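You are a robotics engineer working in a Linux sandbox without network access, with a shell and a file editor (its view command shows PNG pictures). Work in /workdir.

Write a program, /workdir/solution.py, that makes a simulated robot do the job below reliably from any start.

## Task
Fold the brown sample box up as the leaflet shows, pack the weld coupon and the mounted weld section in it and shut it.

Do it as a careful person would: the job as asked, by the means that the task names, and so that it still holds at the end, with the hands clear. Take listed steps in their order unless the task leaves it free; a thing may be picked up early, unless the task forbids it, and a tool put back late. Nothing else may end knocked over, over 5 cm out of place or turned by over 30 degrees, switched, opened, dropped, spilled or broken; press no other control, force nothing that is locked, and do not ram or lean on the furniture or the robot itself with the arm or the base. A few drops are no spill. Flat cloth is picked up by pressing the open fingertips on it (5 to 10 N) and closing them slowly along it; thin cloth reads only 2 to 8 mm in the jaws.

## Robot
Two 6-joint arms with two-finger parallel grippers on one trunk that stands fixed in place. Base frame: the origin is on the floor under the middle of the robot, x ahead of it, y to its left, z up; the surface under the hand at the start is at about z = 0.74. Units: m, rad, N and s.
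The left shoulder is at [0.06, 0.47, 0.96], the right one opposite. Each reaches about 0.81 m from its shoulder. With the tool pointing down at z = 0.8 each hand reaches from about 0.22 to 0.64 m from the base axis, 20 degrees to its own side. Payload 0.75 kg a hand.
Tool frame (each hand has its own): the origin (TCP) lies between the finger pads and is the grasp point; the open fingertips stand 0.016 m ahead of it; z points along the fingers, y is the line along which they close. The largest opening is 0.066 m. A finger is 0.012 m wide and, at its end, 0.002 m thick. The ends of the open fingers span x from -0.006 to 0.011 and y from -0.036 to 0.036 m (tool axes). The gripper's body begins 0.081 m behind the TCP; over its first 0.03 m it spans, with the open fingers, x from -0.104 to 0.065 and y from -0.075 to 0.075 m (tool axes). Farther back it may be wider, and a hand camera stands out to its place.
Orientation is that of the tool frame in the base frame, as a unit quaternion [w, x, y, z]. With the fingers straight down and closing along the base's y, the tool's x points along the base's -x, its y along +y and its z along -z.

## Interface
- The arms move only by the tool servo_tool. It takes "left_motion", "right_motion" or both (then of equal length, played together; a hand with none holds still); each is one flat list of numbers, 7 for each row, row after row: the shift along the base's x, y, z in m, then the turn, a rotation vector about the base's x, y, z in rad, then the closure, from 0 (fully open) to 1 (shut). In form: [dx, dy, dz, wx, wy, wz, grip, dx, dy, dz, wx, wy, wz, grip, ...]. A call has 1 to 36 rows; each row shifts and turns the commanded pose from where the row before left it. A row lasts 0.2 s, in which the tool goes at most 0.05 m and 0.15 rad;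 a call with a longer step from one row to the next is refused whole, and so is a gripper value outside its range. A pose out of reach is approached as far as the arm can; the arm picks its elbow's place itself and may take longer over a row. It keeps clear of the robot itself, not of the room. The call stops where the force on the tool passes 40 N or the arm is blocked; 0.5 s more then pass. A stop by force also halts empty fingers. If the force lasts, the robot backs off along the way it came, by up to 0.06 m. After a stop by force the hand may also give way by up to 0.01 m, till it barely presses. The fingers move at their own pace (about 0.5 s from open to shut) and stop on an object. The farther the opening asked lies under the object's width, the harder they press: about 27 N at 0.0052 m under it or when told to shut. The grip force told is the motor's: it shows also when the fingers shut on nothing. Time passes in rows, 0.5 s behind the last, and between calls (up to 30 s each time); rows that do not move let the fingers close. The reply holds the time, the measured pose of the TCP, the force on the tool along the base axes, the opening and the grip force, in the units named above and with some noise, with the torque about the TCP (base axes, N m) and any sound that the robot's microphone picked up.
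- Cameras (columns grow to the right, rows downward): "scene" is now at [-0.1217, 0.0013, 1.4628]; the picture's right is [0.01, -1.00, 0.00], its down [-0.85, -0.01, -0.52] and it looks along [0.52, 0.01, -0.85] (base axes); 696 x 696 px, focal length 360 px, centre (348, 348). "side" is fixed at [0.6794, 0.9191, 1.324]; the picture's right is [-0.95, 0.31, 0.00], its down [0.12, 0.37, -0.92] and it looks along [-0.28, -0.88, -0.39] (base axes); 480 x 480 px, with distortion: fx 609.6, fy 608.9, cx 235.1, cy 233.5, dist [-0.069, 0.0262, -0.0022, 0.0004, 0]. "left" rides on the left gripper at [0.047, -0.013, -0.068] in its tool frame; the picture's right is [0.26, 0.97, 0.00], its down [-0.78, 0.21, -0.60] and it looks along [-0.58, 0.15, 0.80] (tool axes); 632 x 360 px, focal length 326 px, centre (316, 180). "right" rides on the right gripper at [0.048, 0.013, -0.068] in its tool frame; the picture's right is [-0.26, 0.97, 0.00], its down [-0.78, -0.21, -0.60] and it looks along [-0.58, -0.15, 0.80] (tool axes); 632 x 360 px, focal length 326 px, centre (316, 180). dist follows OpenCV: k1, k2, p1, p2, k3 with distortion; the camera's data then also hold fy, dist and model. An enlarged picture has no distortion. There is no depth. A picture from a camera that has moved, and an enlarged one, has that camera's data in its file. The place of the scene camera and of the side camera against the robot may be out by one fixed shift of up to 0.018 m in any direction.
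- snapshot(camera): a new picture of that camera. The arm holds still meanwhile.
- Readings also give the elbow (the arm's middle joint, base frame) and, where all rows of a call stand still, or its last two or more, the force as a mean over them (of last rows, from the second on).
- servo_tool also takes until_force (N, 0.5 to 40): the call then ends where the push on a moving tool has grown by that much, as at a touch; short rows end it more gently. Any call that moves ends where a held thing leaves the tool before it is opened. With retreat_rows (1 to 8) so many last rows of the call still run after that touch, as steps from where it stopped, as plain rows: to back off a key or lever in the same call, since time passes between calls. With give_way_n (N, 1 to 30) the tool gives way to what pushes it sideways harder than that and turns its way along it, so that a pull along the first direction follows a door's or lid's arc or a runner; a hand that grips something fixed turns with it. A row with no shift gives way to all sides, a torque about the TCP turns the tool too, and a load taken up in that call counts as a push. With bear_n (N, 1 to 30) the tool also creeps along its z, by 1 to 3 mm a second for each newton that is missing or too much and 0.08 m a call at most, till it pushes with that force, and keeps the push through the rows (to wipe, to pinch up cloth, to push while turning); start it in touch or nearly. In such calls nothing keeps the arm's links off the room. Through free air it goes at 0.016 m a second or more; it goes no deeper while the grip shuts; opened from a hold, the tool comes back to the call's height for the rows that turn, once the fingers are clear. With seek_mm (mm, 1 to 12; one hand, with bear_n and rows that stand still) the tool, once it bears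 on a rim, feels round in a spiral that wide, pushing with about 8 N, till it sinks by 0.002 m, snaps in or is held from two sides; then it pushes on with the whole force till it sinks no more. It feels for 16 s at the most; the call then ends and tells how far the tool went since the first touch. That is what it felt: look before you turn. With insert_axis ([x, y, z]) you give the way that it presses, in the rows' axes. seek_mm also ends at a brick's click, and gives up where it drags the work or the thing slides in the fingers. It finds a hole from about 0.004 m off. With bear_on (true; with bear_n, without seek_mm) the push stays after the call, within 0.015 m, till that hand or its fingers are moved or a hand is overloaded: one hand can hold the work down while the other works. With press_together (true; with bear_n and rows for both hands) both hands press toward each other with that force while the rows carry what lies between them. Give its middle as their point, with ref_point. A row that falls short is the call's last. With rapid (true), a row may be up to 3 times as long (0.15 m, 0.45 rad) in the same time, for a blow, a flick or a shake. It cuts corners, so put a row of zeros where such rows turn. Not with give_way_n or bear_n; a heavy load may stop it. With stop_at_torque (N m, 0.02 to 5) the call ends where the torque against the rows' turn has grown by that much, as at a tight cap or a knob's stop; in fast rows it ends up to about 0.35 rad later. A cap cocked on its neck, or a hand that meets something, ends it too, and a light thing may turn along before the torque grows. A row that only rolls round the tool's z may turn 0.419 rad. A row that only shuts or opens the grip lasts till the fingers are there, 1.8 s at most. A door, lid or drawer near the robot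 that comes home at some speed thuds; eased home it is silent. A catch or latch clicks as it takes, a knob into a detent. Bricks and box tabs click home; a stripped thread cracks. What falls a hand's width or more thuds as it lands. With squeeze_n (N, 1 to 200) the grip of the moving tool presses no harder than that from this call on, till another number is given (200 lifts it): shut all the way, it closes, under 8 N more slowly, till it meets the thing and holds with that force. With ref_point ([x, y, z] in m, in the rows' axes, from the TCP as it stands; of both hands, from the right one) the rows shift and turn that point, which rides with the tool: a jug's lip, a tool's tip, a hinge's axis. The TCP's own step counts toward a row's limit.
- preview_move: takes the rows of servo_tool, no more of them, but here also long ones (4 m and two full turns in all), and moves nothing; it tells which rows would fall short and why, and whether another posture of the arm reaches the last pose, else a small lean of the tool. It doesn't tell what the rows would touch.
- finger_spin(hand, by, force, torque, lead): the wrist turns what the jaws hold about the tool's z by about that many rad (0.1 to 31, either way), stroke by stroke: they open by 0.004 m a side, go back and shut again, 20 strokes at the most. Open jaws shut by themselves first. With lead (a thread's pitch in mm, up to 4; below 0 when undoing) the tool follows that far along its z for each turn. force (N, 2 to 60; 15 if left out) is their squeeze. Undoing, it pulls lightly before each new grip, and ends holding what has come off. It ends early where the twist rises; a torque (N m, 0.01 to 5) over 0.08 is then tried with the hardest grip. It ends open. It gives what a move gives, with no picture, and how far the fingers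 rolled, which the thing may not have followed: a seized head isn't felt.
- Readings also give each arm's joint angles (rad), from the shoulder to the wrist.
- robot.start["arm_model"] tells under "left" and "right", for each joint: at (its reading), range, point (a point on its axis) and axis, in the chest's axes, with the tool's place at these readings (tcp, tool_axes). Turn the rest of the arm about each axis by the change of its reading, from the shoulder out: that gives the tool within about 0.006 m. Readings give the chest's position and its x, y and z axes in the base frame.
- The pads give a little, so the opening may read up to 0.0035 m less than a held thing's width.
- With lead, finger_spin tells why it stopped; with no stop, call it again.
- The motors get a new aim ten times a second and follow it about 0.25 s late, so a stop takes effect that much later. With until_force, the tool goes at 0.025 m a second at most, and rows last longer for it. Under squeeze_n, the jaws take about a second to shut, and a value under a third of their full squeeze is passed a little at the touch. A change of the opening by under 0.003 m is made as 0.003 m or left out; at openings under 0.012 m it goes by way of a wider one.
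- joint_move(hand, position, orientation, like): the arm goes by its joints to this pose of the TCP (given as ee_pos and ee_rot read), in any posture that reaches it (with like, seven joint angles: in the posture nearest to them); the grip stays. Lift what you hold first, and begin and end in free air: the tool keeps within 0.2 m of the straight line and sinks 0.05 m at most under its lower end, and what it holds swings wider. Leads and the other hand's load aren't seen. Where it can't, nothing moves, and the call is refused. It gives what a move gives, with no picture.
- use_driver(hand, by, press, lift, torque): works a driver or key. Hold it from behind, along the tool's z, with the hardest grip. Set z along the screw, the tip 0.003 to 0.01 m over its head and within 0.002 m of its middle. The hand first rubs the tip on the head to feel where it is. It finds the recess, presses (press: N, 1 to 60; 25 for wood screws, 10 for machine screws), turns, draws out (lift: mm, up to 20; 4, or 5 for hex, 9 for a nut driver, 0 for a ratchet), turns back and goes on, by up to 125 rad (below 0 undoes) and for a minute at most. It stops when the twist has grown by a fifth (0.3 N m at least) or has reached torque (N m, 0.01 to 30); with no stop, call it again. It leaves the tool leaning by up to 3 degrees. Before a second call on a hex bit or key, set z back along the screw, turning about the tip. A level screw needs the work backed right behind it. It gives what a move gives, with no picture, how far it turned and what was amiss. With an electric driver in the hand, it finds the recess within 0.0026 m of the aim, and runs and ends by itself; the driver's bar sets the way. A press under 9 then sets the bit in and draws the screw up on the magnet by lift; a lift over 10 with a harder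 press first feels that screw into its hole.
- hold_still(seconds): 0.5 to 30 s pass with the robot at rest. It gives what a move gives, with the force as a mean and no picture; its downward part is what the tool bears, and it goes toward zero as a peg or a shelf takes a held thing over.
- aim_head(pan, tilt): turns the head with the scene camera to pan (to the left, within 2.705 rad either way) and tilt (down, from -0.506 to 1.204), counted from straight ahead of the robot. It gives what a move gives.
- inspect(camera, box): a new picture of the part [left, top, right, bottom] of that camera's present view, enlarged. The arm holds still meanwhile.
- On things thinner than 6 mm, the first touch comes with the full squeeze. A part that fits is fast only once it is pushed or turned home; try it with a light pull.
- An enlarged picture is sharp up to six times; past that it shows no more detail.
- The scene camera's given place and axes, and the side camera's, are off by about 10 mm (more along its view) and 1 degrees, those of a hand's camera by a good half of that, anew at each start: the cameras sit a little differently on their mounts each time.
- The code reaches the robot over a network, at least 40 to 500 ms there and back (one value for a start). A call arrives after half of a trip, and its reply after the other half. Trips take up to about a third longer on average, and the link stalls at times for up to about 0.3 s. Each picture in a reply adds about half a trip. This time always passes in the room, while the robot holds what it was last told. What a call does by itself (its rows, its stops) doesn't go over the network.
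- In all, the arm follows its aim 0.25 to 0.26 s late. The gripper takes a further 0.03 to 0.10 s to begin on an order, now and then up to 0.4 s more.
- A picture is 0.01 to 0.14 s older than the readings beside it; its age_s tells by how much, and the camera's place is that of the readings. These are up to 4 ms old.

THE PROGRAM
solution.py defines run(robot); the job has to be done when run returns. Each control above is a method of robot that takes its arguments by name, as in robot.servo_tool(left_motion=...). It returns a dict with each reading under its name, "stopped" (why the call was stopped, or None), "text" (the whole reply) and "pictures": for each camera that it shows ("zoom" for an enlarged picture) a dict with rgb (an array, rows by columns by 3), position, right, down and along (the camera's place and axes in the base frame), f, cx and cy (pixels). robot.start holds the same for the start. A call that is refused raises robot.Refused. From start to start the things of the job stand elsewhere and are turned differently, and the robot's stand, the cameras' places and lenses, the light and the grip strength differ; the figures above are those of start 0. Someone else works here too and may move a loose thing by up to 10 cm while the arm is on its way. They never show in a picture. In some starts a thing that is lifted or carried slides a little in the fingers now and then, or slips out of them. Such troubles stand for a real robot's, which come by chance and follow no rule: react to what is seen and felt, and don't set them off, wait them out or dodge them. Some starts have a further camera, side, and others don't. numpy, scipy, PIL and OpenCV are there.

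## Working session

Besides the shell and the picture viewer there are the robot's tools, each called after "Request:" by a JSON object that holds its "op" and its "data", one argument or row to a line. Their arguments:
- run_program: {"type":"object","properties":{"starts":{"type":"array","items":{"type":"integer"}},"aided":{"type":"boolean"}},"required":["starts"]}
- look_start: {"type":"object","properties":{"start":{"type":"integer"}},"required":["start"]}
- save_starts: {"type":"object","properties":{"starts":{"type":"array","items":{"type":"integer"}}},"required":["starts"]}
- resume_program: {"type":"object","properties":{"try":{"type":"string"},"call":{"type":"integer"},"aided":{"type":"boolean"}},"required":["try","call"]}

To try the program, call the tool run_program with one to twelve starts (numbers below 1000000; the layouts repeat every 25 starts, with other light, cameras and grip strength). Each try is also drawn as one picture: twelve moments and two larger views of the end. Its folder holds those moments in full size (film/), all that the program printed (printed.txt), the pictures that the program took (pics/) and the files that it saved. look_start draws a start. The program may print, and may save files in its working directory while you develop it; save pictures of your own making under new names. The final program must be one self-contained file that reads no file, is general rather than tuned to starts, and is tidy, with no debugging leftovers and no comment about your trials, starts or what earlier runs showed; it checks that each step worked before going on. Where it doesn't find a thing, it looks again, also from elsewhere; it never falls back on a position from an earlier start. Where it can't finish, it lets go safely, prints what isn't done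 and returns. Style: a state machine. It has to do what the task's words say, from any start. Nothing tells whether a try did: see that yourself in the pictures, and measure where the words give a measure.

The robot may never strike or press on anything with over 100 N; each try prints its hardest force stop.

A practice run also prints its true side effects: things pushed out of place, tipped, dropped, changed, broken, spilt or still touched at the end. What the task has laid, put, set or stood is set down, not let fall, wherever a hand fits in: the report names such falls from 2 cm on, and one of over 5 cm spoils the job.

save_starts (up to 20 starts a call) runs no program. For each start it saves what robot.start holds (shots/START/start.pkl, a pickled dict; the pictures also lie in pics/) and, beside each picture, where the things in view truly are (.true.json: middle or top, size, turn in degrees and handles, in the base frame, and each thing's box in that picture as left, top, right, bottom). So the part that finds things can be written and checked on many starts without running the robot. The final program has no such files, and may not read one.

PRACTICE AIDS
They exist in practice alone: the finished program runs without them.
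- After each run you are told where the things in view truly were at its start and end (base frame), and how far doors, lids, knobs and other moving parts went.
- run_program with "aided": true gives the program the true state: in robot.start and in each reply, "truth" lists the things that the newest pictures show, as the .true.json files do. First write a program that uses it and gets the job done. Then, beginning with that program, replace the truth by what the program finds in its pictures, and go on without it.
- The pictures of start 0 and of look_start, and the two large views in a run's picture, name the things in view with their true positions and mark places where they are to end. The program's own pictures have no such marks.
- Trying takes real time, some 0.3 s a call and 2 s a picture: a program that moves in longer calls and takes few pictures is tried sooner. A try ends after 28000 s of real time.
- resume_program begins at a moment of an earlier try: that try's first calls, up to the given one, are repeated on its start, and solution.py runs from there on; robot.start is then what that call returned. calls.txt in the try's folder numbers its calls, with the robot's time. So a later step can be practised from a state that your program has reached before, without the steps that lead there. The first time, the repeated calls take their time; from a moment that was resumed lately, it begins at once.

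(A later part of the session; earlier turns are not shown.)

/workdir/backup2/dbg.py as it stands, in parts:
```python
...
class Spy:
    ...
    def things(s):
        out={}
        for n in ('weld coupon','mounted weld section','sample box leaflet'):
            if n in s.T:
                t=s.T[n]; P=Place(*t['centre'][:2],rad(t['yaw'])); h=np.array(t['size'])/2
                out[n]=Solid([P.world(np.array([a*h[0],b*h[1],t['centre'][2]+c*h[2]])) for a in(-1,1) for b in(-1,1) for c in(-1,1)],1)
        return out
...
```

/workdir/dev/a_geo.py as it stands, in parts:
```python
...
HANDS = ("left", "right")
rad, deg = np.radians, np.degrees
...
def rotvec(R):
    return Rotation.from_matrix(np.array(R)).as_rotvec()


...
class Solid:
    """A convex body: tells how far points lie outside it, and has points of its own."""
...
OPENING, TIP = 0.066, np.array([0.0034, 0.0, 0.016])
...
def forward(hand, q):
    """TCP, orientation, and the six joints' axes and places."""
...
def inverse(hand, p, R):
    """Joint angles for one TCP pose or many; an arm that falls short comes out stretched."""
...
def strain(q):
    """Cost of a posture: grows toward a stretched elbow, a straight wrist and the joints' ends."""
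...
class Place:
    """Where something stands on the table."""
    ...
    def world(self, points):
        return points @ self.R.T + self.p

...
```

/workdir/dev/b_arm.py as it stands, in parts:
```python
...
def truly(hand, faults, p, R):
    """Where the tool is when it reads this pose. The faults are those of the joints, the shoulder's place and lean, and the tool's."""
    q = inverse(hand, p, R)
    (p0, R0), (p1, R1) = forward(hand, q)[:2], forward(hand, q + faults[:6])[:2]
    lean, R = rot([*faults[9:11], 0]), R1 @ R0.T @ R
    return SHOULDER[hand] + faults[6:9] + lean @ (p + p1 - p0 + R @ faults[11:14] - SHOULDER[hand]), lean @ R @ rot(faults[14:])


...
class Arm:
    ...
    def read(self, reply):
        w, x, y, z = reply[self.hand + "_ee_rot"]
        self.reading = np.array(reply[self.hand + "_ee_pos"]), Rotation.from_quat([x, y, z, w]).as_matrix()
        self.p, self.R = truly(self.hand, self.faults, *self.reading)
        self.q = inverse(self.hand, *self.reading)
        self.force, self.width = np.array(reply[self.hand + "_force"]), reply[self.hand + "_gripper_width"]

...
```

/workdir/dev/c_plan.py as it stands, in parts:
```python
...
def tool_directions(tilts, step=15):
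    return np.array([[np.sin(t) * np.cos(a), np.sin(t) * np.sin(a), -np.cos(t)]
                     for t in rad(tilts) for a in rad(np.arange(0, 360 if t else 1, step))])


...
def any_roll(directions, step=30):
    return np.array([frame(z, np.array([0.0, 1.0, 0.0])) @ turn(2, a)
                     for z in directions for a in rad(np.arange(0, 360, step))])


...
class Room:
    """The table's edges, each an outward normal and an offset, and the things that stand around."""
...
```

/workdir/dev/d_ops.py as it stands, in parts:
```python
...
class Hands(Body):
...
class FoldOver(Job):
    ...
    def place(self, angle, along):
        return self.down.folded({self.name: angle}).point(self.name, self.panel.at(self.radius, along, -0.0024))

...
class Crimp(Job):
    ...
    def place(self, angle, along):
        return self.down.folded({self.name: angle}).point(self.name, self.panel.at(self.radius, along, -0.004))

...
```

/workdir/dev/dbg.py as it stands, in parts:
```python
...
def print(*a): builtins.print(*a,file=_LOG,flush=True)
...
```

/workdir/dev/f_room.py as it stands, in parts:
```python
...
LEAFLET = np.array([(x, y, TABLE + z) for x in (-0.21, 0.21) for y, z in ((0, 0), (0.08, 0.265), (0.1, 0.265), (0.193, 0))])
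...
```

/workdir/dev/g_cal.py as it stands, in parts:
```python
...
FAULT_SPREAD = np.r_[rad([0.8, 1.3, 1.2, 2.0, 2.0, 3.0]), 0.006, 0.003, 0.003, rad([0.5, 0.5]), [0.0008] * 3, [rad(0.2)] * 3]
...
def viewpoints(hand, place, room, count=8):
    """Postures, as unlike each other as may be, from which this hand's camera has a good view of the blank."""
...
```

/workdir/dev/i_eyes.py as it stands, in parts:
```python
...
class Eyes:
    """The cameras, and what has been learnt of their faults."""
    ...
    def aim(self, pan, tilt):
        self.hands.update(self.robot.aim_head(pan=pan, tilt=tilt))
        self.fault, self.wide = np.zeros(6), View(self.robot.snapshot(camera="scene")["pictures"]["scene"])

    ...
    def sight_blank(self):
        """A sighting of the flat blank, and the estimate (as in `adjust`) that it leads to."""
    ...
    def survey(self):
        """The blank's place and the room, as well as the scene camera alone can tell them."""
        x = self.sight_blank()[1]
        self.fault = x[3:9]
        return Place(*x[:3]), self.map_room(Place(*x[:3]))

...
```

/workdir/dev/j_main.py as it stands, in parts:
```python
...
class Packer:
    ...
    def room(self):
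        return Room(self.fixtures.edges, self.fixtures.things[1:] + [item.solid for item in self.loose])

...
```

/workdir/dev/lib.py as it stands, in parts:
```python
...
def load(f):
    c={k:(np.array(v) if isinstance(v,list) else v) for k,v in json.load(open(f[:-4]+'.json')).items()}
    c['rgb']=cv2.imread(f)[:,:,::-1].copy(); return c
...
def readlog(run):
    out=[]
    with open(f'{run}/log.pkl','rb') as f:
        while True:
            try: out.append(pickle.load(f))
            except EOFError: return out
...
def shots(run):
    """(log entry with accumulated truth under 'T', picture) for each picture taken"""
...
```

```bash
cd /workdir/dev; cat t_plan.py | head -60; ls ../shots | head -40; grep -n "IN_SIGHT" *.py | head
```

```text
"""planner dry run with ideal outcomes: t_plan.py STARTS"""
import os; os.environ['LIB']='a_geo.py b_arm.py c_plan.py d_ops.py e_see.py f_room.py g_cal.py i_eyes.py j_main.py'
exec(open('/workdir/dev/lib.py').read())
import time
R=pickle.load(open('/workdir/dev/rooms2.pkl','rb'))
SH={'right ':'R','left ':'L','front ':'f','back ':'b','inner wall':'roll','mounted weld section':'sec','weld coupon':'cou','side':'s','ear':'e','wing':'w','wall':'w'}
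def short(n):
    for a,b in SH.items(): n=n.replace(a,b)
    return n
class Sim(Packer):
    def __init__(s,n):
        E,L,T=R[n]; s.tries=Counter(); s.fixtures=Room(E,[Solid(Place(*L).world(LEAFLET),1)]); s.box=Box(); b=T['brown sample box']; s.rng=np.random.default_rng(n)
        s.place=Place(*b['centre'][:2],rad(b['yaw'])); s.items={k:Item(k,Place(*T[k]['centre'][:2],rad(T[k]['yaw']))) for k in SIZES}; s.packed=set(); s.job=s.goal=None; s.out=[]
    def look(s):
        s.job=None; s.packed-={i.name for i in s.loose}; s.box=s.loaded(SIZES)
        return s.move if s.goal and s.place.apart(s.goal)>0.03 else s.choose
    def work(s):
        j,p=s.job,s.plan
        if j.way:
            new=j.way[-1].then(Place(*s.rng.normal(0,0.003,2),s.rng.normal(0,0.02)))
            for k,i in s.items.items():
                if i.base>TABLE: s.items[k]=Item(k,new.then(s.place.of(i.place)),i.base)
            s.place=new; s.out.append(f"{type(j).__name__[0]}{p.cost:.0f}({new.p[0]*100:.0f},{new.p[1]*100:.0f},{deg(new.yaw)%360:.0f})")
        else:
            s.note_done(j,p); s.out.append(('PARK-' if getattr(j,'base',0)==TABLE else '')+f"{short(j.name)}:{p.cost:.1f}")
        s.box=j.outcome; return s.look
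    def finish(s): return None
    def run(s):
        st=s.choose; s.t0=time.process_time()
        try:
            while st:
                st=st()
                if len(s.out)>60 or time.process_time()-s.t0>240: raise Stuck('endless')
        except Stuck as e: s.out.append('STUCK '+str(e))
if __name__=='__main__':
  for n in map(int,sys.argv[1:]):
    t=time.process_time(); s=Sim(n); s.run(); print(n,f'{time.process_time()-t:.0f}s',' '.join(s.out),flush=True)
0
1
10
11
12
13
14
15
16
17
18
19
2
20
21
22
23
24
3
4
5
6
7
8
9
f_room.py:6:IN_SIGHT = 0.235
f_room.py:7:NEARBY = np.array([(x, y, TABLE) for x in (IN_SIGHT, 0.85) for y in (-0.62, 0.55)])
f_room.py:131:    edges = [(-1, 0, IN_SIGHT)]
g_cal.py:123:        if way[2] < -0.75 and place.world(np.array([eye, spot(0, y)]))[:, 0].min() > IN_SIGHT + 0.02:
```

View /workdir/runs/054_start0/pics/004_scene.png

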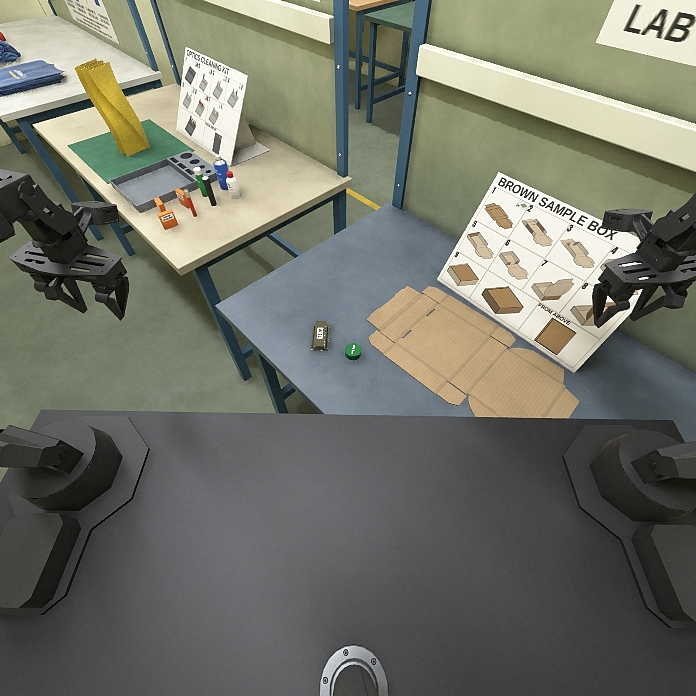

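```bash
cd /workdir/dev; cat lib.py; cat > t_vp.py <<'EOF'
import os; os.environ['LIB']='a_geo.py b_arm.py c_plan.py d_ops.py e_see.py f_room.py g_cal.py'
exec(open('/workdir/dev/lib.py').read())
R=pickle.load(open('/workdir/dev/rooms2.pkl','rb'))
for n in range(25):
    E,L,T=R[n]; room=Room(E,[Solid(Place(*L).world(LEAFLET),1)]); b=T['brown sample box']; place=Place(*b['centre'][:2],rad(b['yaw']))
    out=[]
    for hand in HANDS:
        try:
            q=np.array(viewpoints(hand,place,room)); out.append(f"{hand} sd {deg(q.std(0)).round().astype(int)} strain {strain(q).max():.1f}")
        except Trouble as e: out.append(f'{hand} NONE')
    print(n,(place.p[:2]*1000).round(),round(b['yaw']),*out)
EOF
python3 t_vp.py
```

```text
import sys,os,json,glob,pickle
os.environ.setdefault('OMP_NUM_THREADS','1')
for _f in os.environ.get('LIB','a_geo.py b_arm.py c_plan.py d_ops.py').split():
    exec(compile(open('/workdir/dev/'+_f).read(),_f,'exec'))
np.set_printoptions(precision=3,suppress=True,linewidth=200)
def load(f):
    c={k:(np.array(v) if isinstance(v,list) else v) for k,v in json.load(open(f[:-4]+'.json')).items()}
    c['rgb']=cv2.imread(f)[:,:,::-1].copy(); return c
def proj(c,P):
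    d=np.asarray(P,float)-c['position']; z=d@c['along']
    return np.stack([c['cx']+c['f']*(d@c['right'])/z,c['cy']+c.get('fy',c['f'])*(d@c['down'])/z],-1)
def readlog(run):
    out=[]
    with open(f'{run}/log.pkl','rb') as f:
        while True:
            try: out.append(pickle.load(f))
            except EOFError: return out
def pose_of(d,h):
    w,x,y,z=d[h+'_ee_rot']; return np.array(d[h+'_ee_pos']),Rotation.from_quat([x,y,z,w]).as_matrix()
def sheet(ims,cols,path='/tmp/a.png'):
    H=max(i.shape[0] for i in ims); W=max(i.shape[1] for i in ims); rows=-(-len(ims)//cols)
    S=np.zeros((rows*H,cols*W,3),np.uint8)
    for k,i in enumerate(ims): S[k//cols*H:k//cols*H+i.shape[0],k%cols*W:k%cols*W+i.shape[1]]=i if i.ndim==3 else i[...,None]
    cv2.imwrite(path,S[:,:,::-1])
def shots(run):
    """(log entry with accumulated truth under 'T', picture) for each picture taken"""
    F=[f for f in sorted(glob.glob(f'{run}/pics/*.png'),key=lambda f:int(os.path.basename(f).split('_')[0])) if not os.path.basename(f).startswith('000')]
    T={}; D=[]; last={}
    for d in readlog(run):
        last.update({k:v for k,v in d.items() if k.startswith(('left_','right_'))}); d.update(last)
        for t in d.get('truth',[]): T[t['name']]=t
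        d['T']=dict(T)
        if d['pics'] and d['call']!='start': D.append(d)
    return list(zip(D,F[-len(D):]))
0 [ 432. -221.] 137 left sd [ 6  5  7 19 10 69] strain 1.1 right sd [ 20  28  42  48  29 115] strain 1.0
1 [417. -56.] -173 left sd [10 15 25 44 19 90] strain 0.5 right sd [19 22 39 61 31 97] strain 0.9
2 [444. -81.] -162 left sd [14 15 23 44 21 97] strain 0.6 right sd [ 21  18  31  47  30 113] strain 0.6
3 [443. -53.] 155 left sd [18 11 18 36 17 94] strain 0.3 right sd [ 21  24  37  50  28 101] strain 0.8
4 [473.  11.] 171 left sd [ 14  16  27  35  22 113] strain 0.6 right sd [16 21 33 52 25 91] strain 0.8
5 [414.   3.] 164 left sd [22 16 27 43 21 98] strain 1.0 right sd [18 21 33 46 28 84] strain 0.3
6 [427. -57.] -154 left sd [11 16 29 52 26 97] strain 0.7 right sd [ 25  17  30  44  26 126] strain 1.0
7 [488.  43.] 161 left sd [ 17  16  27  41  24 100] strain 1.0 right sd [17 23 35 46 31 85] strain 0.4
8 [403. -25.] -159 left sd [ 12  15  31  55  32 111] strain 1.1 right sd [22 18 30 36 26 97] strain 0.5
9 [ 362. -177.] 164 left sd [12 13 19 36 14 90] strain 0.6 right sd [ 35  30  41  48  29 109] strain 0.7
10 [433. -84.] 180 left sd [ 13  13  24  46  24 108] strain 1.2 right sd [23 23 35 52 32 99] strain 0.8
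11 [435.  37.] 165 left sd [ 19  12  22  43  24 125] strain 1.1 right sd [ 16  18  30  40  27 112] strain 1.1
12 [450.  12.] -177 left sd [ 15  13  26  48  30 121] strain 1.1 right sd [ 19  19  30  42  21 119] strain 0.6
13 [404.  -5.] -152 left sd [14 17 27 36 31 94] strain 1.1 right sd [23 16 25 47 21 97] strain 0.8
14 [369. -98.] 136 left sd [ 14  13  23  37  25 116] strain 1.1 right sd [ 18  19  30  37  27 109] strain 0.6
15 [339. -80.] -36 left sd [18 17 26 34 24 96] strain 0.9 right sd [13 21 34 41 29 97] strain 0.6
16 [466. -50.] -162 left sd [ 15  12  20  34  24 111] strain 1.1 right sd [ 22  19  30  35  27 113] strain 0.4
17 [ 345. -150.] 157 left sd [ 13  13  20  33  14 114] strain 0.8 right sd [ 25  27  40  40  27 117] strain 0.8
18 [415. -26.] 151 left sd [ 14  14  26  41  24 116] strain 1.0 right sd [ 17  25  38  55  24 107] strain 0.7
19 [373.  -7.] 144 left sd [ 16  18  29  43  26 113] strain 1.2 right sd [ 18  21  34  40  25 107] strain 0.6
20 [ 378. -140.] 128 left sd [ 12   9  16  31  18 109] strain 1.2 right sd [ 16  25  37  30  28 118] strain 0.9
21 [373.  -7.] -156 left sd [14 22 35 50 31 85] strain 1.2 right sd [ 22  18  34  60  31 112] strain 1.2
22 [308.   5.] 160 left sd [13 18 31 43 29 99] strain 0.8 right sd [ 11  21  32  50  27 103] strain 1.1
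23 [353.  -2.] -166 left sd [ 14  20  33  40  32 113] strain 1.0 right sd [ 18  20  30  43  29 115] strain 1.1
24 [464. -66.] 174 left sd [ 15  13  21  33  22 110] strain 1.0 right sd [ 23  21  35  59  26 114] strain 1.1
```

```bash
cd /workdir/dev; cat t_eyes.py; cat f_room.py; cat dbg.py; cat ../runs/054_start0/calls.txt | head -12 | cut -c1-200
```

```text
exec(open('/workdir/dev/data.py').read())
for name in RUNS[4:6]:
    R=Run(name); B=R.of('box'); E=Eyes.__new__(Eyes); E.colours=R.colours; items={}; old=None; zooms=0
    for r in B[:2]+B[-8:]:
        def view(points,margin=0):
            global zooms; zooms+=points is not NEARBY and len(points)<20
            return R.view(r['n']+(points is NEARBY or len(points)<20))
        E.view=view
        b,P=E.find_box(Box(r['before']),Box(r['after']),[Place(*p) for p in r['way']],R.room)
        items={**items,**{n:Item(n,P.then(old.of(i.place)),i.base) for n,i in items.items() if i.base>TABLE}}
        items=E.find_items(b,P,R.room,items); old=P
        print(r['n'],b.shut,zooms,[(n[0],(i.place.p[:2]*1000).round(),i.stowed(P)) for n,i in items.items()],E.sees_change(b,P,[i for i in items.values() if i.base==TABLE],R.room))


# ---------------------------------------------------------------- finding things

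LEAFLET = np.array([(x, y, TABLE + z) for x in (-0.21, 0.21) for y, z in ((0, 0), (0.08, 0.265), (0.1, 0.265), (0.193, 0))])
IN_SIGHT = 0.235
NEARBY = np.array([(x, y, TABLE) for x in (IN_SIGHT, 0.85) for y in (-0.62, 0.55)])


def cover(mask, view, points, value=1):
    """Paints the picture of a convex body."""
    points = points[(points - view.p) @ view.R[:, 2] > 0.03]
    if len(points) > 2:
        cv2.fillConvexPoly(mask, cv2.convexHull(np.int32(np.clip(view.project(points), -4000, 4000))), value)
    return mask


def hide_robot(view, arms):
    cube = np.array(list(product((-1, 1), repeat=3)))
    cover(view.hidden, view, PLATFORM.corners + [0.008, 0, 0])
    for hand, arm in arms.items():
        joints = forward(hand, arm.q)[3][1:4]
        hand_parts = [part.corners for part in PALM] + [finger_points(side, arm.grip) for side in (-1, 1)]
        for points, radius in [(joints[:2], 0.04), (joints[1:], 0.04)] + [(part @ arm.R.T + arm.p, 0.007) for part in hand_parts]:
            cover(view.hidden, view, (points[:, None] + cube * radius).reshape(-1, 3))
    return view


def backdrop(view, room):
    """Where the picture shows the things that stand on the table."""
    mask = np.zeros_like(view.hidden)
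    for thing in room.things[1:]:
        cover(mask, view, thing.corners)
    return mask


class Plane:
    """A view laid out flat on a level plane, with rows along the base's x and columns along its y."""

    def __init__(self, view, height=TABLE, cell=0.004, corners=((0.1, -0.9), (1.0, 0.8))):
        self.cell, self.origin = cell, np.array(corners[0], float)
        self.xy = np.stack(np.meshgrid(*(np.arange(a, b, cell) for a, b in zip(*corners)), indexing="ij"), -1)
        self.points = np.dstack([self.xy, np.full(self.xy.shape[:2], height)])
        uv = view.project(self.points)
        self.rgb, self.warm, self.light = (sample(image, uv) for image in (view.rgb, view.warm, view.light))
        self.known = (sample(view.hidden, uv) < 0.01) & ((uv > 1) & (uv < view.size - 1)).all(-1)

    def stencil(self, polygons, yaw, radius):
        mask = np.zeros((2 * radius + 1,) * 2, np.uint8)
        for corners in polygons:
            cells = np.array(corners)[:, :2] @ turn(2, yaw)[:2, :2].T / self.cell + radius
            cv2.fillPoly(mask, [np.int32(cells[:, ::-1] * 8)], 1, cv2.LINE_8, 3)
        return mask.astype(np.float32)

    def search(self, layers, yaws, allowed=lambda yaw: 1):
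        """The place where each layer's polygons best cover that layer's map, and the score there."""
        radius = int(max(np.linalg.norm(np.array(c)[:, :2], axis=1).max() for _, polygons in layers for c in polygons) / self.cell) + 1
        best = (-np.inf, None)
        for yaw in yaws:
            score = allowed(yaw)
            for image, polygons in layers:
                stencil = self.stencil(polygons, yaw, radius)
                score = score * np.maximum(0, cv2.filter2D(np.float32(image * self.known), -1, stencil / stencil.sum(),
                                                           borderType=cv2.BORDER_CONSTANT))
            cell = np.unravel_index(score.argmax(), score.shape)
            if score[cell] > best[0]:
                best = (score[cell], Place(*self.xy[cell], yaw))
        return best


def rectangle(xs, ys):
    return [(xs[0], ys[0]), (xs[1], ys[0]), (xs[1], ys[1]), (xs[0], ys[1])]


class Colours:
    """The table's and the card's colour in one camera, taken from the cool and the warm end of what lies near the robot."""

    def __init__(self, planes):
        near = (abs(planes[0].xy - [0.45, -0.05]) < [0.18, 0.4]).all(-1)
        warm, rgb = (np.concatenate([getattr(plane, part)[near & plane.known] for plane in planes]) for part in ("warm", "rgb"))
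        low, high = np.percentile(warm, (15, 93))
        self.table, self.low, self.span = np.median(rgb[abs(warm - low) < 0.02], 0), low, high - low

    def warmth(self, picture):
        """0 on the table and 1 on card."""
        return (picture.warm - self.low) / self.span

    def green(self, picture):
        rgb = picture.rgb / self.table
        return (2 * rgb[..., 1] - rgb[..., 0] - rgb[..., 2]) / (rgb.sum(-1) + 0.3)

    def bright(self, picture):
        return picture.light - np.log(self.table.sum() + 30)

    def on_table(self, picture):
        return (abs(self.warmth(picture)) < 0.16) & (abs(self.green(picture)) < 0.025) & (abs(self.bright(picture) + 0.05) < 0.36)

    def on_card(self, picture):
        return (self.warmth(picture) > 0.65) & (self.green(picture) < 0.025) & (self.bright(picture) > -0.6)


def find_blank(plane, colours):
    """The places at which the flat blank may lie, one for each way round."""
    card = colours.on_card(plane) - 1.0 * colours.on_table(plane) - 0.4 * ~colours.on_card(plane)
    shape = [(card, [panel.corners for panel in PANELS.values()])]
    place = plane.search(shape, rad(np.arange(0, 360, 5)))[1]
    return [plane.search(shape, place.yaw + rad(np.arange(-4, 5, 2) + way))[1] for way in (0, 180)]


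def find_leaflet(plane, colours):
    white = 1.0 * ((colours.bright(plane) > 0.3) & (colours.warmth(plane) < 0.75))
    table = colours.on_table(plane)
    layers = [(white - table, [rectangle((-0.21, 0.21), (0, 0.014))]), (white - 2 * table, [rectangle((-0.21, 0.21), (0, 0.2))]),
              (table - white + 0.5 * colours.on_card(plane), [rectangle((-0.21, 0.21), (-0.018, -0.004))])]

    def facing(yaw):
        return unit(plane.xy) @ turn(2, yaw)[:2, 1] > 0.75

    place = plane.search(layers, rad(np.arange(-170, -10, 3)), facing)[1]
    return plane.search(layers, place.yaw + rad(np.arange(-2, 3)), facing)


def find_table(plane, colours, place):
    """The edges of the table round the box: those sides of its outline beyond which the floor shows."""
    table = colours.on_table(plane) & plane.known
    top = cv2.morphologyEx(np.uint8(table), cv2.MORPH_OPEN, np.ones((7, 7)))
    labels = cv2.connectedComponents(top)[1]
    near = np.linalg.norm(plane.xy - place.p[:2], axis=-1) < 0.36
    points = plane.xy[np.isin(labels, labels[near & (top > 0)])].astype(np.float32)
    floor = plane.known & ~table & ~colours.on_card(plane)
    edges = [(-1, 0, IN_SIGHT)]
    corners = cv2.approxPolyDP(cv2.convexHull(points), 0.008, True)[:, 0]
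    for a, b in zip(corners, np.roll(corners, -1, 0)):
        out = unit((b - a)[::-1] * [1, -1])
        out = out * np.sign(out @ (a - corners.mean(0)))
        cells = np.clip(np.int32((np.linspace(a, b, 40) + out * 0.02 - plane.origin) / plane.cell), 0, np.array(floor.shape) - 1)
        if np.linalg.norm(b - a) > 0.15 and floor[tuple(cells.T)].mean() > 0.6:
            edges.append((*out, 0.008 - out @ a))
    return edges


def ring(inner, outer):
    spokes = turn(2, rad(np.arange(0, 361, 15)))[:, :2, 0]
    return np.vstack([spokes * outer, spokes[::-1] * inner])


def item_layers(name, plane, colours):
    """The section is a green disc with a pale mark; the coupon's top is olive with a white label."""
    green, warmth = colours.green(plane), colours.warmth(plane)
    if name == SECTION:
        body = np.clip(green / 0.06 - 1.5, 0, 1)
        return [(body, [ring(0.014, 0.018)]), (1 - 0.5 * body, [ring(0, 0.004)]), (1 - 0.8 * body, [ring(0.023, 0.028)])]
    body = np.clip(green / 0.035 - 0.15 + 0.7 * (abs(warmth - 0.47) < 0.23), -1, 1) * (warmth > 0.18) * (green < 0.17)
    label = np.clip(colours.bright(plane) / 0.3, 0, 1) * np.clip(2.5 - warmth / 0.3, 0, 1) * np.clip(1.3 - green / 0.035, 0, 1)
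    return [*((body, [rectangle((s * 0.019, s * 0.038), (-0.011, 0.011))]) for s in (-1, 1)),
            (0.5 + 0.5 * body, [rectangle((-0.04, 0.04), (s * 0.008, s * 0.012)) for s in (-1, 1)]),
            (0.2 + 0.8 * label, [rectangle((-0.0165, 0.0165), (-0.0065, 0.0065))]), (1 - np.maximum(0, body), [ring(0.056, 0.062)])]


def find_item(name, view, colours, room, near=None):
    """The score and the place of an item: roughly, anywhere on the table, or closely, near where it has been seen."""
    if near:
        plane = Plane(view, near.base + SIZES[name][2], 0.001, near.place.p[:2] + [[-0.085], [0.085]])
    else:
        plane = Plane(view, TABLE + SIZES[name][2], 0.0025, NEARBY[[0, -1], :2] - [[0.05], [0]])
    free = (room.inside(plane.xy) > 0) & (sample(backdrop(view, room), view.project(plane.points - UP * SIZES[name][2])) < 0.5)
    yaws = [0] if name == SECTION else rad(np.arange(0, 180, 2 if near else 10))
    return plane.search(item_layers(name, plane, colours), yaws, lambda yaw: free)


def vacant(item, view, colours, box):
    """Whether the bare table, or the box's bare floor, shows where this item should be."""
    top = item.corners[1::2]
    points = np.vstack([outline_points(top.mean(0) + (top - top.mean(0)) * share, 0.004) for share in (0.3, 0.6)])
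    uv, bare = view.project(points), colours.on_table if item.base == TABLE else colours.on_card
    seen = hits([box.frame(name) for name in NAMES], view.p, points).min(0) > 1
    return np.mean(seen & (sample(np.float32(bare(view)), uv) > 0.5)) > 0.4


import builtins, pickle, time
_LOG=open('out.txt','w')
def print(*a): builtins.print(*a,file=_LOG,flush=True)
np.set_printoptions(precision=3,suppress=True,linewidth=200)
TN={'lid flap':'flap','right lid wing':'right wing','left lid wing':'left wing'}
SHORT={'right side':'Rs','left side':'Ls','right front ear':'Rfe','left front ear':'Lfe','right back ear':'Rbe','left back ear':'Lbe','front wall':'fw','wall top':'wt','inner wall':'iw','back wall':'bw','lid':'lid','right wing':'Rw','left wing':'Lw','flap':'fl'}
class Spy:
    """wraps robot: logs calls, keeps the latest truth"""
    def __init__(s,robot):
        s.r=robot; s.start=robot.start; s.Refused=robot.Refused; s.T={}; s.n=0; s.shown={}; s.tag=''; s.quiet=False; s.ref=None; s._sc=None; s.note('start',{},robot.start)
    def note(s,name,k,r):
        for t in r.get('truth',[]): s.T[t['name']]=t
        s.time=r.get('time_s',getattr(s,'time',0) if 'time' in vars(s) else 0)
        d={a:b for a,b in r.items() if a!='pictures'}; d['call']=name; d['tag']=s.tag
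        d['pics']={c:{a:b for a,b in p.items() if a!='rgb'} for c,p in r.get('pictures',{}).items()}
        with open('log.pkl','ab') as f: pickle.dump(d,f)
        s.last=r
    def __getattr__(s,name):
        def call(**k):
            r=getattr(s.r,name)(**k); s.n+=1; s.note(name,k,r); return r
        return call
    def angles(s): return {TN.get(n[17:],n[17:]):t['now'] for n,t in s.T.items() if 'now' in t}
    def place(s):
        b=s.T['brown sample box']; P=Place(*b['centre'][:2],rad(b['yaw'])); A=[[0,0,0]]; B=[b['centre']]
        for k in ('right side','left side','front wall','back wall'):
            t=s.T.get('brown sample box '+k)
            if t and np.linalg.norm((P.world(PANELS[k].hinge)-t['pivot'])[:2])<0.0025: A.append(PANELS[k].hinge); B.append(t['pivot'])
        f=least_squares(lambda x:np.r_[(Place(*x).world(np.array(A))-B)[:,:2].ravel(),0.05*(x[2]-P.yaw)],[*P.p[:2],P.yaw]).x
        return Place(*f)
    def news(s,key='look'):
        b=s.T.get('brown sample box')
        if not b: return ''
        d={SHORT[k]:v for k,v in s.angles().items()}; d['box']=(*np.round(np.array(b['centre'][:2])*1000).astype(int).tolist(),b['yaw'],b['tilt'])
        old=s.shown.setdefault(key,{}); out={k:v for k,v in d.items() if (v!=old.get(k) if k=='box' else abs(v-old.get(k,0))>0.9)}
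        old.update(out); return ' '.join(f'{k}={v}' for k,v in out.items()).replace(', ',',')
def _ints(v): return '['+' '.join(str(int(round(x))) for x in v)+']'
_update=Body.update
def _logged(self,reply,hands=()):
    _update(self,reply,hands); s=self.robot
    if not isinstance(s,Spy): return
    extra=[l for l in reply['text'].split('\n') if not l.startswith(('left_','right_','left joints','right joints','chest','head','time_s','stops so far'))]
    import inspect
    fr=[f.function for f in inspect.stack(0)[2:5] if f.function not in ('move','run','<module>')]
    print(s.n,'/'.join(fr[:1]),' | '.join(f"{h[0]}{_ints((A.tip-UP*TABLE)*1000)} e{_ints(A.error*1000)} F{_ints(A.force@A.work.R)}"+(f' w{A.width*1000:.0f}' if 0.002<A.width<0.064 else '') for h in hands for A in [self.arms[h]]),s.news('step'),' '.join(extra)[:160])
Body.update=_logged
def desc(hand,k,place):
    z=k.R[:,2]; return f"{hand[0]} dir{deg(np.arctan2(z[1],z[0])):.0f} tilt{deg(np.arccos(-z[2])):.0f} q{_ints(deg(inverse(hand,place.world(k.tcps[0]),place.R@k.R)))}"
def pl(P): return f"({P.p[0]*1000:.0f},{P.p[1]*1000:.0f},{deg(P.yaw)%360:.0f})"
import os
if os.environ.get('FAKE'): Hands.meet_edge=lambda s,*a: None
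def keep(what,**k):
    with open('state.pkl','ab') as f: pickle.dump(dict(what=what,**k),f)
def tup(P): return (*P.p[:2],P.yaw)
_work=Packer.work
def work(s):
    j,p,r=s.job,s.plan,s.hands.robot
    print(f"  do {r.n} t={r.time:.0f} cpu={time.process_time():.0f} {type(j).__name__} {j.name} {p.cost:.1f}",pl(s.place),'->'+pl(j.way[-1]) if j.way else '',*[desc(h,k,s.place)+' |' for h,k in p.strokes.items()])
    return _work(s)
Packer.work=work
_cal=Packer.calibrate
def calibrate(s):
    n=_cal(s); r=s.hands.robot
    if r.T: s.eyes.gauge=s.place.then(r.place().of(Place()))
    print('  calibrated',r.n,pl(s.place),pl(r.place()) if r.T else '',np.array(s.fixtures.edges).round(2).tolist(),[t.corners[[0,4],:2].round(2).tolist() for t in s.fixtures.things[1:]])
    keep('cal',n=r.n,fault=s.eyes.fault,faults={h:a.faults for h,a in s.hands.arms.items()},place=tup(s.place),gauge=tup(s.eyes.gauge) if r.T else None,edges=s.fixtures.edges,things=[t.corners for t in s.fixtures.things[1:]],colours=vars(s.eyes.colours))
    return n
Packer.calibrate=calibrate
def run(robot):
    Packer(Spy(robot)).run()
1 4.0 s servo_tool
2 5.5 s aim_head
3 5.8 s snapshot
4 6.4 s inspect
5 7.4 s inspect
6 8.1 s inspect
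7 9.4 s inspect
8 10.7 s inspect
9 12.7 s servo_tool
10 14.1 s servo_tool
11 15.3 s servo_tool
12 16.6 s servo_tool
```

```bash
cd /workdir/dev; cat data.py; cat e_see.py | head -60; cat > /tmp/t1.py <<'EOF'
import os; os.environ['LIB']='a_geo.py b_arm.py c_plan.py d_ops.py e_see.py f_room.py g_cal.py h_box.py i_eyes.py j_main.py'
exec(open('/workdir/dev/lib.py').read())
run='/workdir/runs/054_start0'
S=shots(run); L=readlog(run)
class Rb:
    start=L[1]; i=0
    def nxt(s):
        d,f=S[s.i]; s.i+=1; return load(f)
    def snapshot(s,camera): return dict(pictures={camera:s.nxt()})
    def inspect(s,camera,box): print(box); return dict(pictures={'zoom':s.nxt()})
    def aim_head(s,**k): return L[2]
r=Rb(); H=Hands(r); E=Eyes(H); E.aim(0,0.95); P,room=E.survey(); print(P.p,deg(P.yaw),room.edges,[t.corners for t in room.things[1:]],E.fault)
first,x=E.sight_blank(); print(x[:9],first.fits)
R=pickle.load(open('/workdir/dev/rooms2.pkl','rb')); print(R[0][0],Place(*R[0][1]).world(LEAFLET))
EOF
python3 /tmp/t1.py
```

```text
"""cases(run): labelled looks of an aided run"""
import os; os.environ['LIB']=' '.join(sorted(f for f in os.listdir('/workdir/dev') if f[1]=='_' and f[0] in 'abcdefghij' and f.endswith('.py')))
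exec(open('/workdir/dev/lib.py').read())
import time
TN={'lid flap':'flap','right lid wing':'right wing','left lid wing':'left wing'}
SHORT={'right side':'Rs','left side':'Ls','right front ear':'Rfe','left front ear':'Lfe','right back ear':'Rbe','left back ear':'Lbe','front wall':'fw','wall top':'wt','inner wall':'iw','back wall':'bw','lid':'lid','right wing':'Rw','left wing':'Lw','flap':'fl'}
def records(run):
    out=[]
    with open(f'{run}/state.pkl','rb') as f:
        while True:
            try: out.append(pickle.load(f))
            except EOFError: return out
def true_angles(T): return {TN.get(n[17:],n[17:]):t['now'] for n,t in T.items() if 'now' in t}
def true_place(T):
    b=T['brown sample box']; P=Place(*b['centre'][:2],rad(b['yaw'])); A=[[0,0,0]]; B=[b['centre']]
    for k in ('right side','left side','front wall','back wall'):
        t=T.get('brown sample box '+k)
        if t and np.linalg.norm((P.world(PANELS[k].hinge)-t['pivot'])[:2])<0.0025: A.append(PANELS[k].hinge); B.append(t['pivot'])
    return Place(*least_squares(lambda x:np.r_[(Place(*x).world(np.array(A))-B)[:,:2].ravel(),0.05*(x[2]-P.yaw)],[*P.p[:2],P.yaw]).x)
class Run:
    def __init__(s,name):
        s.name=name; s.dir='/workdir/runs/'+name; s.rec=records(s.dir); s.cal=c=s.rec[0]; s.gauge=Place(*c['gauge'])
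        s.colours=Colours.__new__(Colours); vars(s.colours).update(c['colours'])
        s.room=Room(c['edges'],[Solid(t,1) for t in c['things']])
        L=readlog(s.dir); last={}; N=[]
        for n,d in enumerate(L):
            last.update({k:v for k,v in d.items() if k.startswith(('left_','right_'))})
            if d['pics'] and n: N.append((n,dict(last)))
        F=[f for f in sorted(glob.glob(f'{s.dir}/pics/*.png'),key=lambda f:int(os.path.basename(f).split('_')[0])) if not os.path.basename(f).startswith('000')]
        s.pic={n:(f,d) for (n,d),f in zip(N,F[-len(N):])}
    def arms(s,n):
        A={h:Arm(h,s.pic[n][1]) for h in HANDS}
        for h,a in A.items(): a.calibrate(s.cal['faults'][h])
        return A
    def view(s,n): return hide_robot(View(load(s.pic[n][0])).shifted(s.cal['fault']),s.arms(n))
    def of(s,what): return [r for r in s.rec if r['what']==what]
    def truth(s,r): return Box(true_angles(r['T'])),s.gauge.then(true_place(r['T']))
def draw(view,box,im=None,col=(255,0,0)):
    im=np.uint8(np.clip(view.rgb,0,255)).copy() if im is None else im
    o=Outline(view,box)
    for u,f in zip(o.uv,o.free): cv2.circle(im,(int(u[0]),int(u[1])),1,col if f else (0,255,255) if col[0] else col,-1)
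    return im
RUNS=[os.path.basename(d) for d in sorted(glob.glob('/workdir/runs/048*')+glob.glob('/workdir/runs/053*'))]


# ---------------------------------------------------------------- pictures

NAMES = list(PANELS)
CREASES = NAMES[1:]
FINGER_END = {side: np.array([(x + k * half, side * (33 + y), z) for k in (-1, 1)
                              for x, z, half, ys in ((3.4, 16, 5, (0, 1.6)), (0.56, -34, 18.6, (4.16, 21.7))) for y in ys]) * MM
              for side in (-1, 1)}


def blurred(image, sigma):
    return cv2.GaussianBlur(image.astype(np.float32), (0, 0), sigma)


def sample(image, uv):
    """The image at a list or a grid of pixel places."""
    if not len(uv):
        return np.zeros(uv.shape[:-1] + image.shape[2:])
    values = cv2.remap(image, np.float32(uv - 0.5).reshape(len(uv), -1, 2), None, cv2.INTER_LINEAR, borderMode=cv2.BORDER_REPLICATE)
    return values.reshape(uv.shape[:-1] + image.shape[2:])


class View:
    """A picture with its camera. `warm` is high on card and low on the table; `hidden` marks where the robot is in the way."""

    def __init__(self, picture):
        self.R = np.array([picture[axis] for axis in ("right", "down", "along")], float).T
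        self.R, self.p = Rotation.from_matrix(self.R).as_matrix(), np.array(picture["position"], float)
        self.f, self.centre = picture["f"], np.array([picture["cx"], picture["cy"]])
        self.rgb = blurred(picture["rgb"], 0.7)
        total = self.rgb.sum(2) + 30
        self.warm, self.light = (self.rgb[..., 0] - self.rgb[..., 2]) / total, np.log(total)
        self.size = np.array(total.shape[::-1])
        self.hidden = np.zeros(total.shape, np.float32)

    def shifted(self, fault):
        view = copy(self)
        view.p, view.R = self.p + fault[:3], rot(fault[3:]) @ self.R
        return view

    def project(self, points):
        seen = (points - self.p) @ self.R
        return seen[..., :2] / np.maximum(seen[..., 2:], 0.01) * self.f + self.centre

    def on_plane(self, uv, height):
        rays = np.concatenate([(uv - self.centre) / self.f, np.ones_like(uv[..., :1])], -1) @ self.R.T
        return self.p + rays * (height - self.p[2]) / np.minimum(rays[..., 2:], -0.02)

    def gradient(self, points, directions):
        """How the pictures of these points move along these directions when the points move."""
        seen = (points - self.p) @ self.R
        return (np.c_[directions, -np.sum(directions * seen[:, :2], 1) / seen[:, 2]] * self.f / seen[:, 2:]) @ self.R.T


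def make_rims(step=0.005):
    """Points along the cut edges of all panels, on both faces: panel, point, the edge's outward normal and the face's."""
    rims = []
    for number, (name, panel) in enumerate(PANELS.items()):
        for a, b in zip(panel.corners, np.roll(panel.corners, -1, 0)):
[99, 58, 628, 587]
[347, 239, 599, 492]
[92, 56, 626, 589]
[ 0.434 -0.245  0.   ] 136.01126848768726 [[-1.     0.     0.235]
 [-0.697  0.717  0.135]
 [ 0.727 -0.687 -0.837]
 [ 0.723  0.691 -0.629]] [array([[ 0.664, -0.251,  0.74 ],
       [ 0.718, -0.311,  1.005],
       [ 0.731, -0.326,  1.005],
       [ 0.793, -0.395,  0.74 ],
       [ 0.352, -0.533,  0.74 ],
       [ 0.405, -0.592,  1.005],
       [ 0.419, -0.607,  1.005],
       [ 0.481, -0.676,  0.74 ]])] [-0.     0.    -0.008 -0.01  -0.006 -0.   ]
[92, 56, 626, 589]
[345, 237, 599, 491]
[ 0.434 -0.245  2.374  0.     0.    -0.008 -0.01  -0.006  0.   ] 0.9844357976653697
[(-1, 0, 0.235), (np.float64(-0.7071067811865476), np.float64(0.7071067811865476), np.float64(0.11830864960431911)), (np.float64(0.7071066962130561), np.float64(-0.7071068661600287), np.float64(-0.8065869517085665))] [[ 0.656 -0.235  0.74 ]
 [ 0.71  -0.295  1.005]
 [ 0.723 -0.31   1.005]
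 [ 0.785 -0.379  0.74 ]
 [ 0.344 -0.517  0.74 ]
 [ 0.397 -0.576  1.005]
 [ 0.411 -0.591  1.005]
 [ 0.473 -0.66   0.74 ]]
```

```bash
cd /workdir/dev; cat ed.py; cat > t_vp.py <<'EOF'
import os; os.environ['LIB']='a_geo.py b_arm.py c_plan.py d_ops.py e_see.py f_room.py g_cal.py'
exec(open('/workdir/dev/lib.py').read())
R=pickle.load(open('/workdir/dev/rooms2.pkl','rb'))
rng=np.random.default_rng(0)
def jac(hand,q,pt):
    p,Rr=forward(hand,q)[:2]; J=[]
    for k in range(17):
        f=np.zeros(17); f[k]=1e-5; a,b=truly(hand,f,p,Rr); J.append(np.r_[a+b@pt-p-Rr@pt,rotvec(b@Rr.T)]/1e-5)
    return np.array(J).T
W={}
for hand in HANDS:
    Q=[]
    while len(Q)<60:
        Rr=any_roll(tool_directions((15,30,45),30)); q=inverse(hand,np.array([rng.uniform(.3,.55),rng.uniform(-.2,.12),0.76]),Rr[rng.integers(len(Rr))])
        if strain(q)<1: Q.append(jac(hand,q,TIP)[:3])
    W[hand]=np.array(Q)
def sd(hand,q):
    I=np.diag(FAULT_SPREAD**-2.)
    for k in q:
        J=jac(hand,k,np.array([0.047,0,-0.068]))/np.r_[[0.0007]*3,[0.003]*3][:,None]; I=I+J.T@J
    C=np.linalg.inv(I); e=np.sqrt(np.einsum('nij,jk,nik->n',W[hand],C,W[hand])); return e.mean()*1000,e.max()*1000
for n in map(int,sys.argv[1:]):
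  for dy in (0,-0.03):
    E,L,T=R[n]; room=Room(E,[Solid(Place(*L).world(LEAFLET)+[0,dy,0],1)]); b=T['brown sample box']; place=Place(*(np.array(b['centre'][:2])+[0,dy]),rad(b['yaw']))
    out=[]
    for hand in HANDS:
        try:
            q=np.array(viewpoints(hand,place,room)); out.append(f"{hand} sd {deg(q.std(0)).round().astype(int)} strain {strain(q).max():.1f} err %.1f %.1f"%sd(hand,q))
        except Trouble as e: out.append(f'{hand} NONE')
    print(n,(place.p[:2]*1000).round(),round(b['yaw']),*out)
EOF
python3 t_vp.py 0 9 17 20 5
```

```text
def edit(f,*pairs):
    s=open('/workdir/dev/'+f).read()
    for a,b in pairs:
        assert a in s,(f,a); s=s.replace(a,b,1)
    open('/workdir/dev/'+f,'w').write(s)
def between(f,a,b,new):
    s=open('/workdir/dev/'+f).read(); i=s.index(a); j=s.index(b,i) if b else len(s)
    open('/workdir/dev/'+f,'w').write(s[:i]+new+s[j:])
0 [ 432. -221.] 137 left sd [ 6  5  7 19 10 69] strain 1.1 err 1.5 2.3 right sd [ 20  28  42  48  29 115] strain 1.0 err 0.9 1.2
0 [ 432. -251.] 137 left NONE right sd [ 27  28  38  46  27 111] strain 0.4 err 0.9 1.2
9 [ 362. -177.] 164 left sd [12 13 19 36 14 90] strain 0.6 err 0.9 1.2 right sd [ 35  30  41  48  29 109] strain 0.7 err 0.8 1.0
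9 [ 362. -207.] 164 left sd [ 10  10  15  33  12 109] strain 0.9 err 1.0 1.4 right sd [ 35  24  35  49  30 108] strain 0.1 err 0.8 1.0
17 [ 345. -150.] 157 left sd [ 13  13  20  33  14 114] strain 0.8 err 0.9 1.2 right sd [ 25  27  40  40  27 117] strain 0.8 err 0.9 1.2
17 [ 345. -180.] 157 left sd [ 10  12  20  32  21 113] strain 0.9 err 1.0 1.4 right sd [ 33  35  42  32  21 134] strain 1.1 err 0.9 1.2
20 [ 378. -140.] 128 left sd [ 12   9  16  31  18 109] strain 1.2 err 1.0 1.4 right sd [ 16  25  37  30  28 118] strain 0.9 err 0.9 1.2
20 [ 378. -170.] 128 left sd [ 12   9  14  27  15 116] strain 0.8 err 1.0 1.4 right sd [ 18  30  43  37  29 112] strain 0.6 err 0.9 1.2
5 [414.   3.] 164 left sd [22 16 27 43 21 98] strain 1.0 err 0.8 0.9 right sd [18 21 33 46 28 84] strain 0.3 err 0.8 1.0
5 [414. -27.] 164 left sd [ 17  13  24  38  19 117] strain 0.6 err 0.8 1.0 right sd [ 18  21  30  50  23 118] strain 1.1 err 0.9 1.1
```

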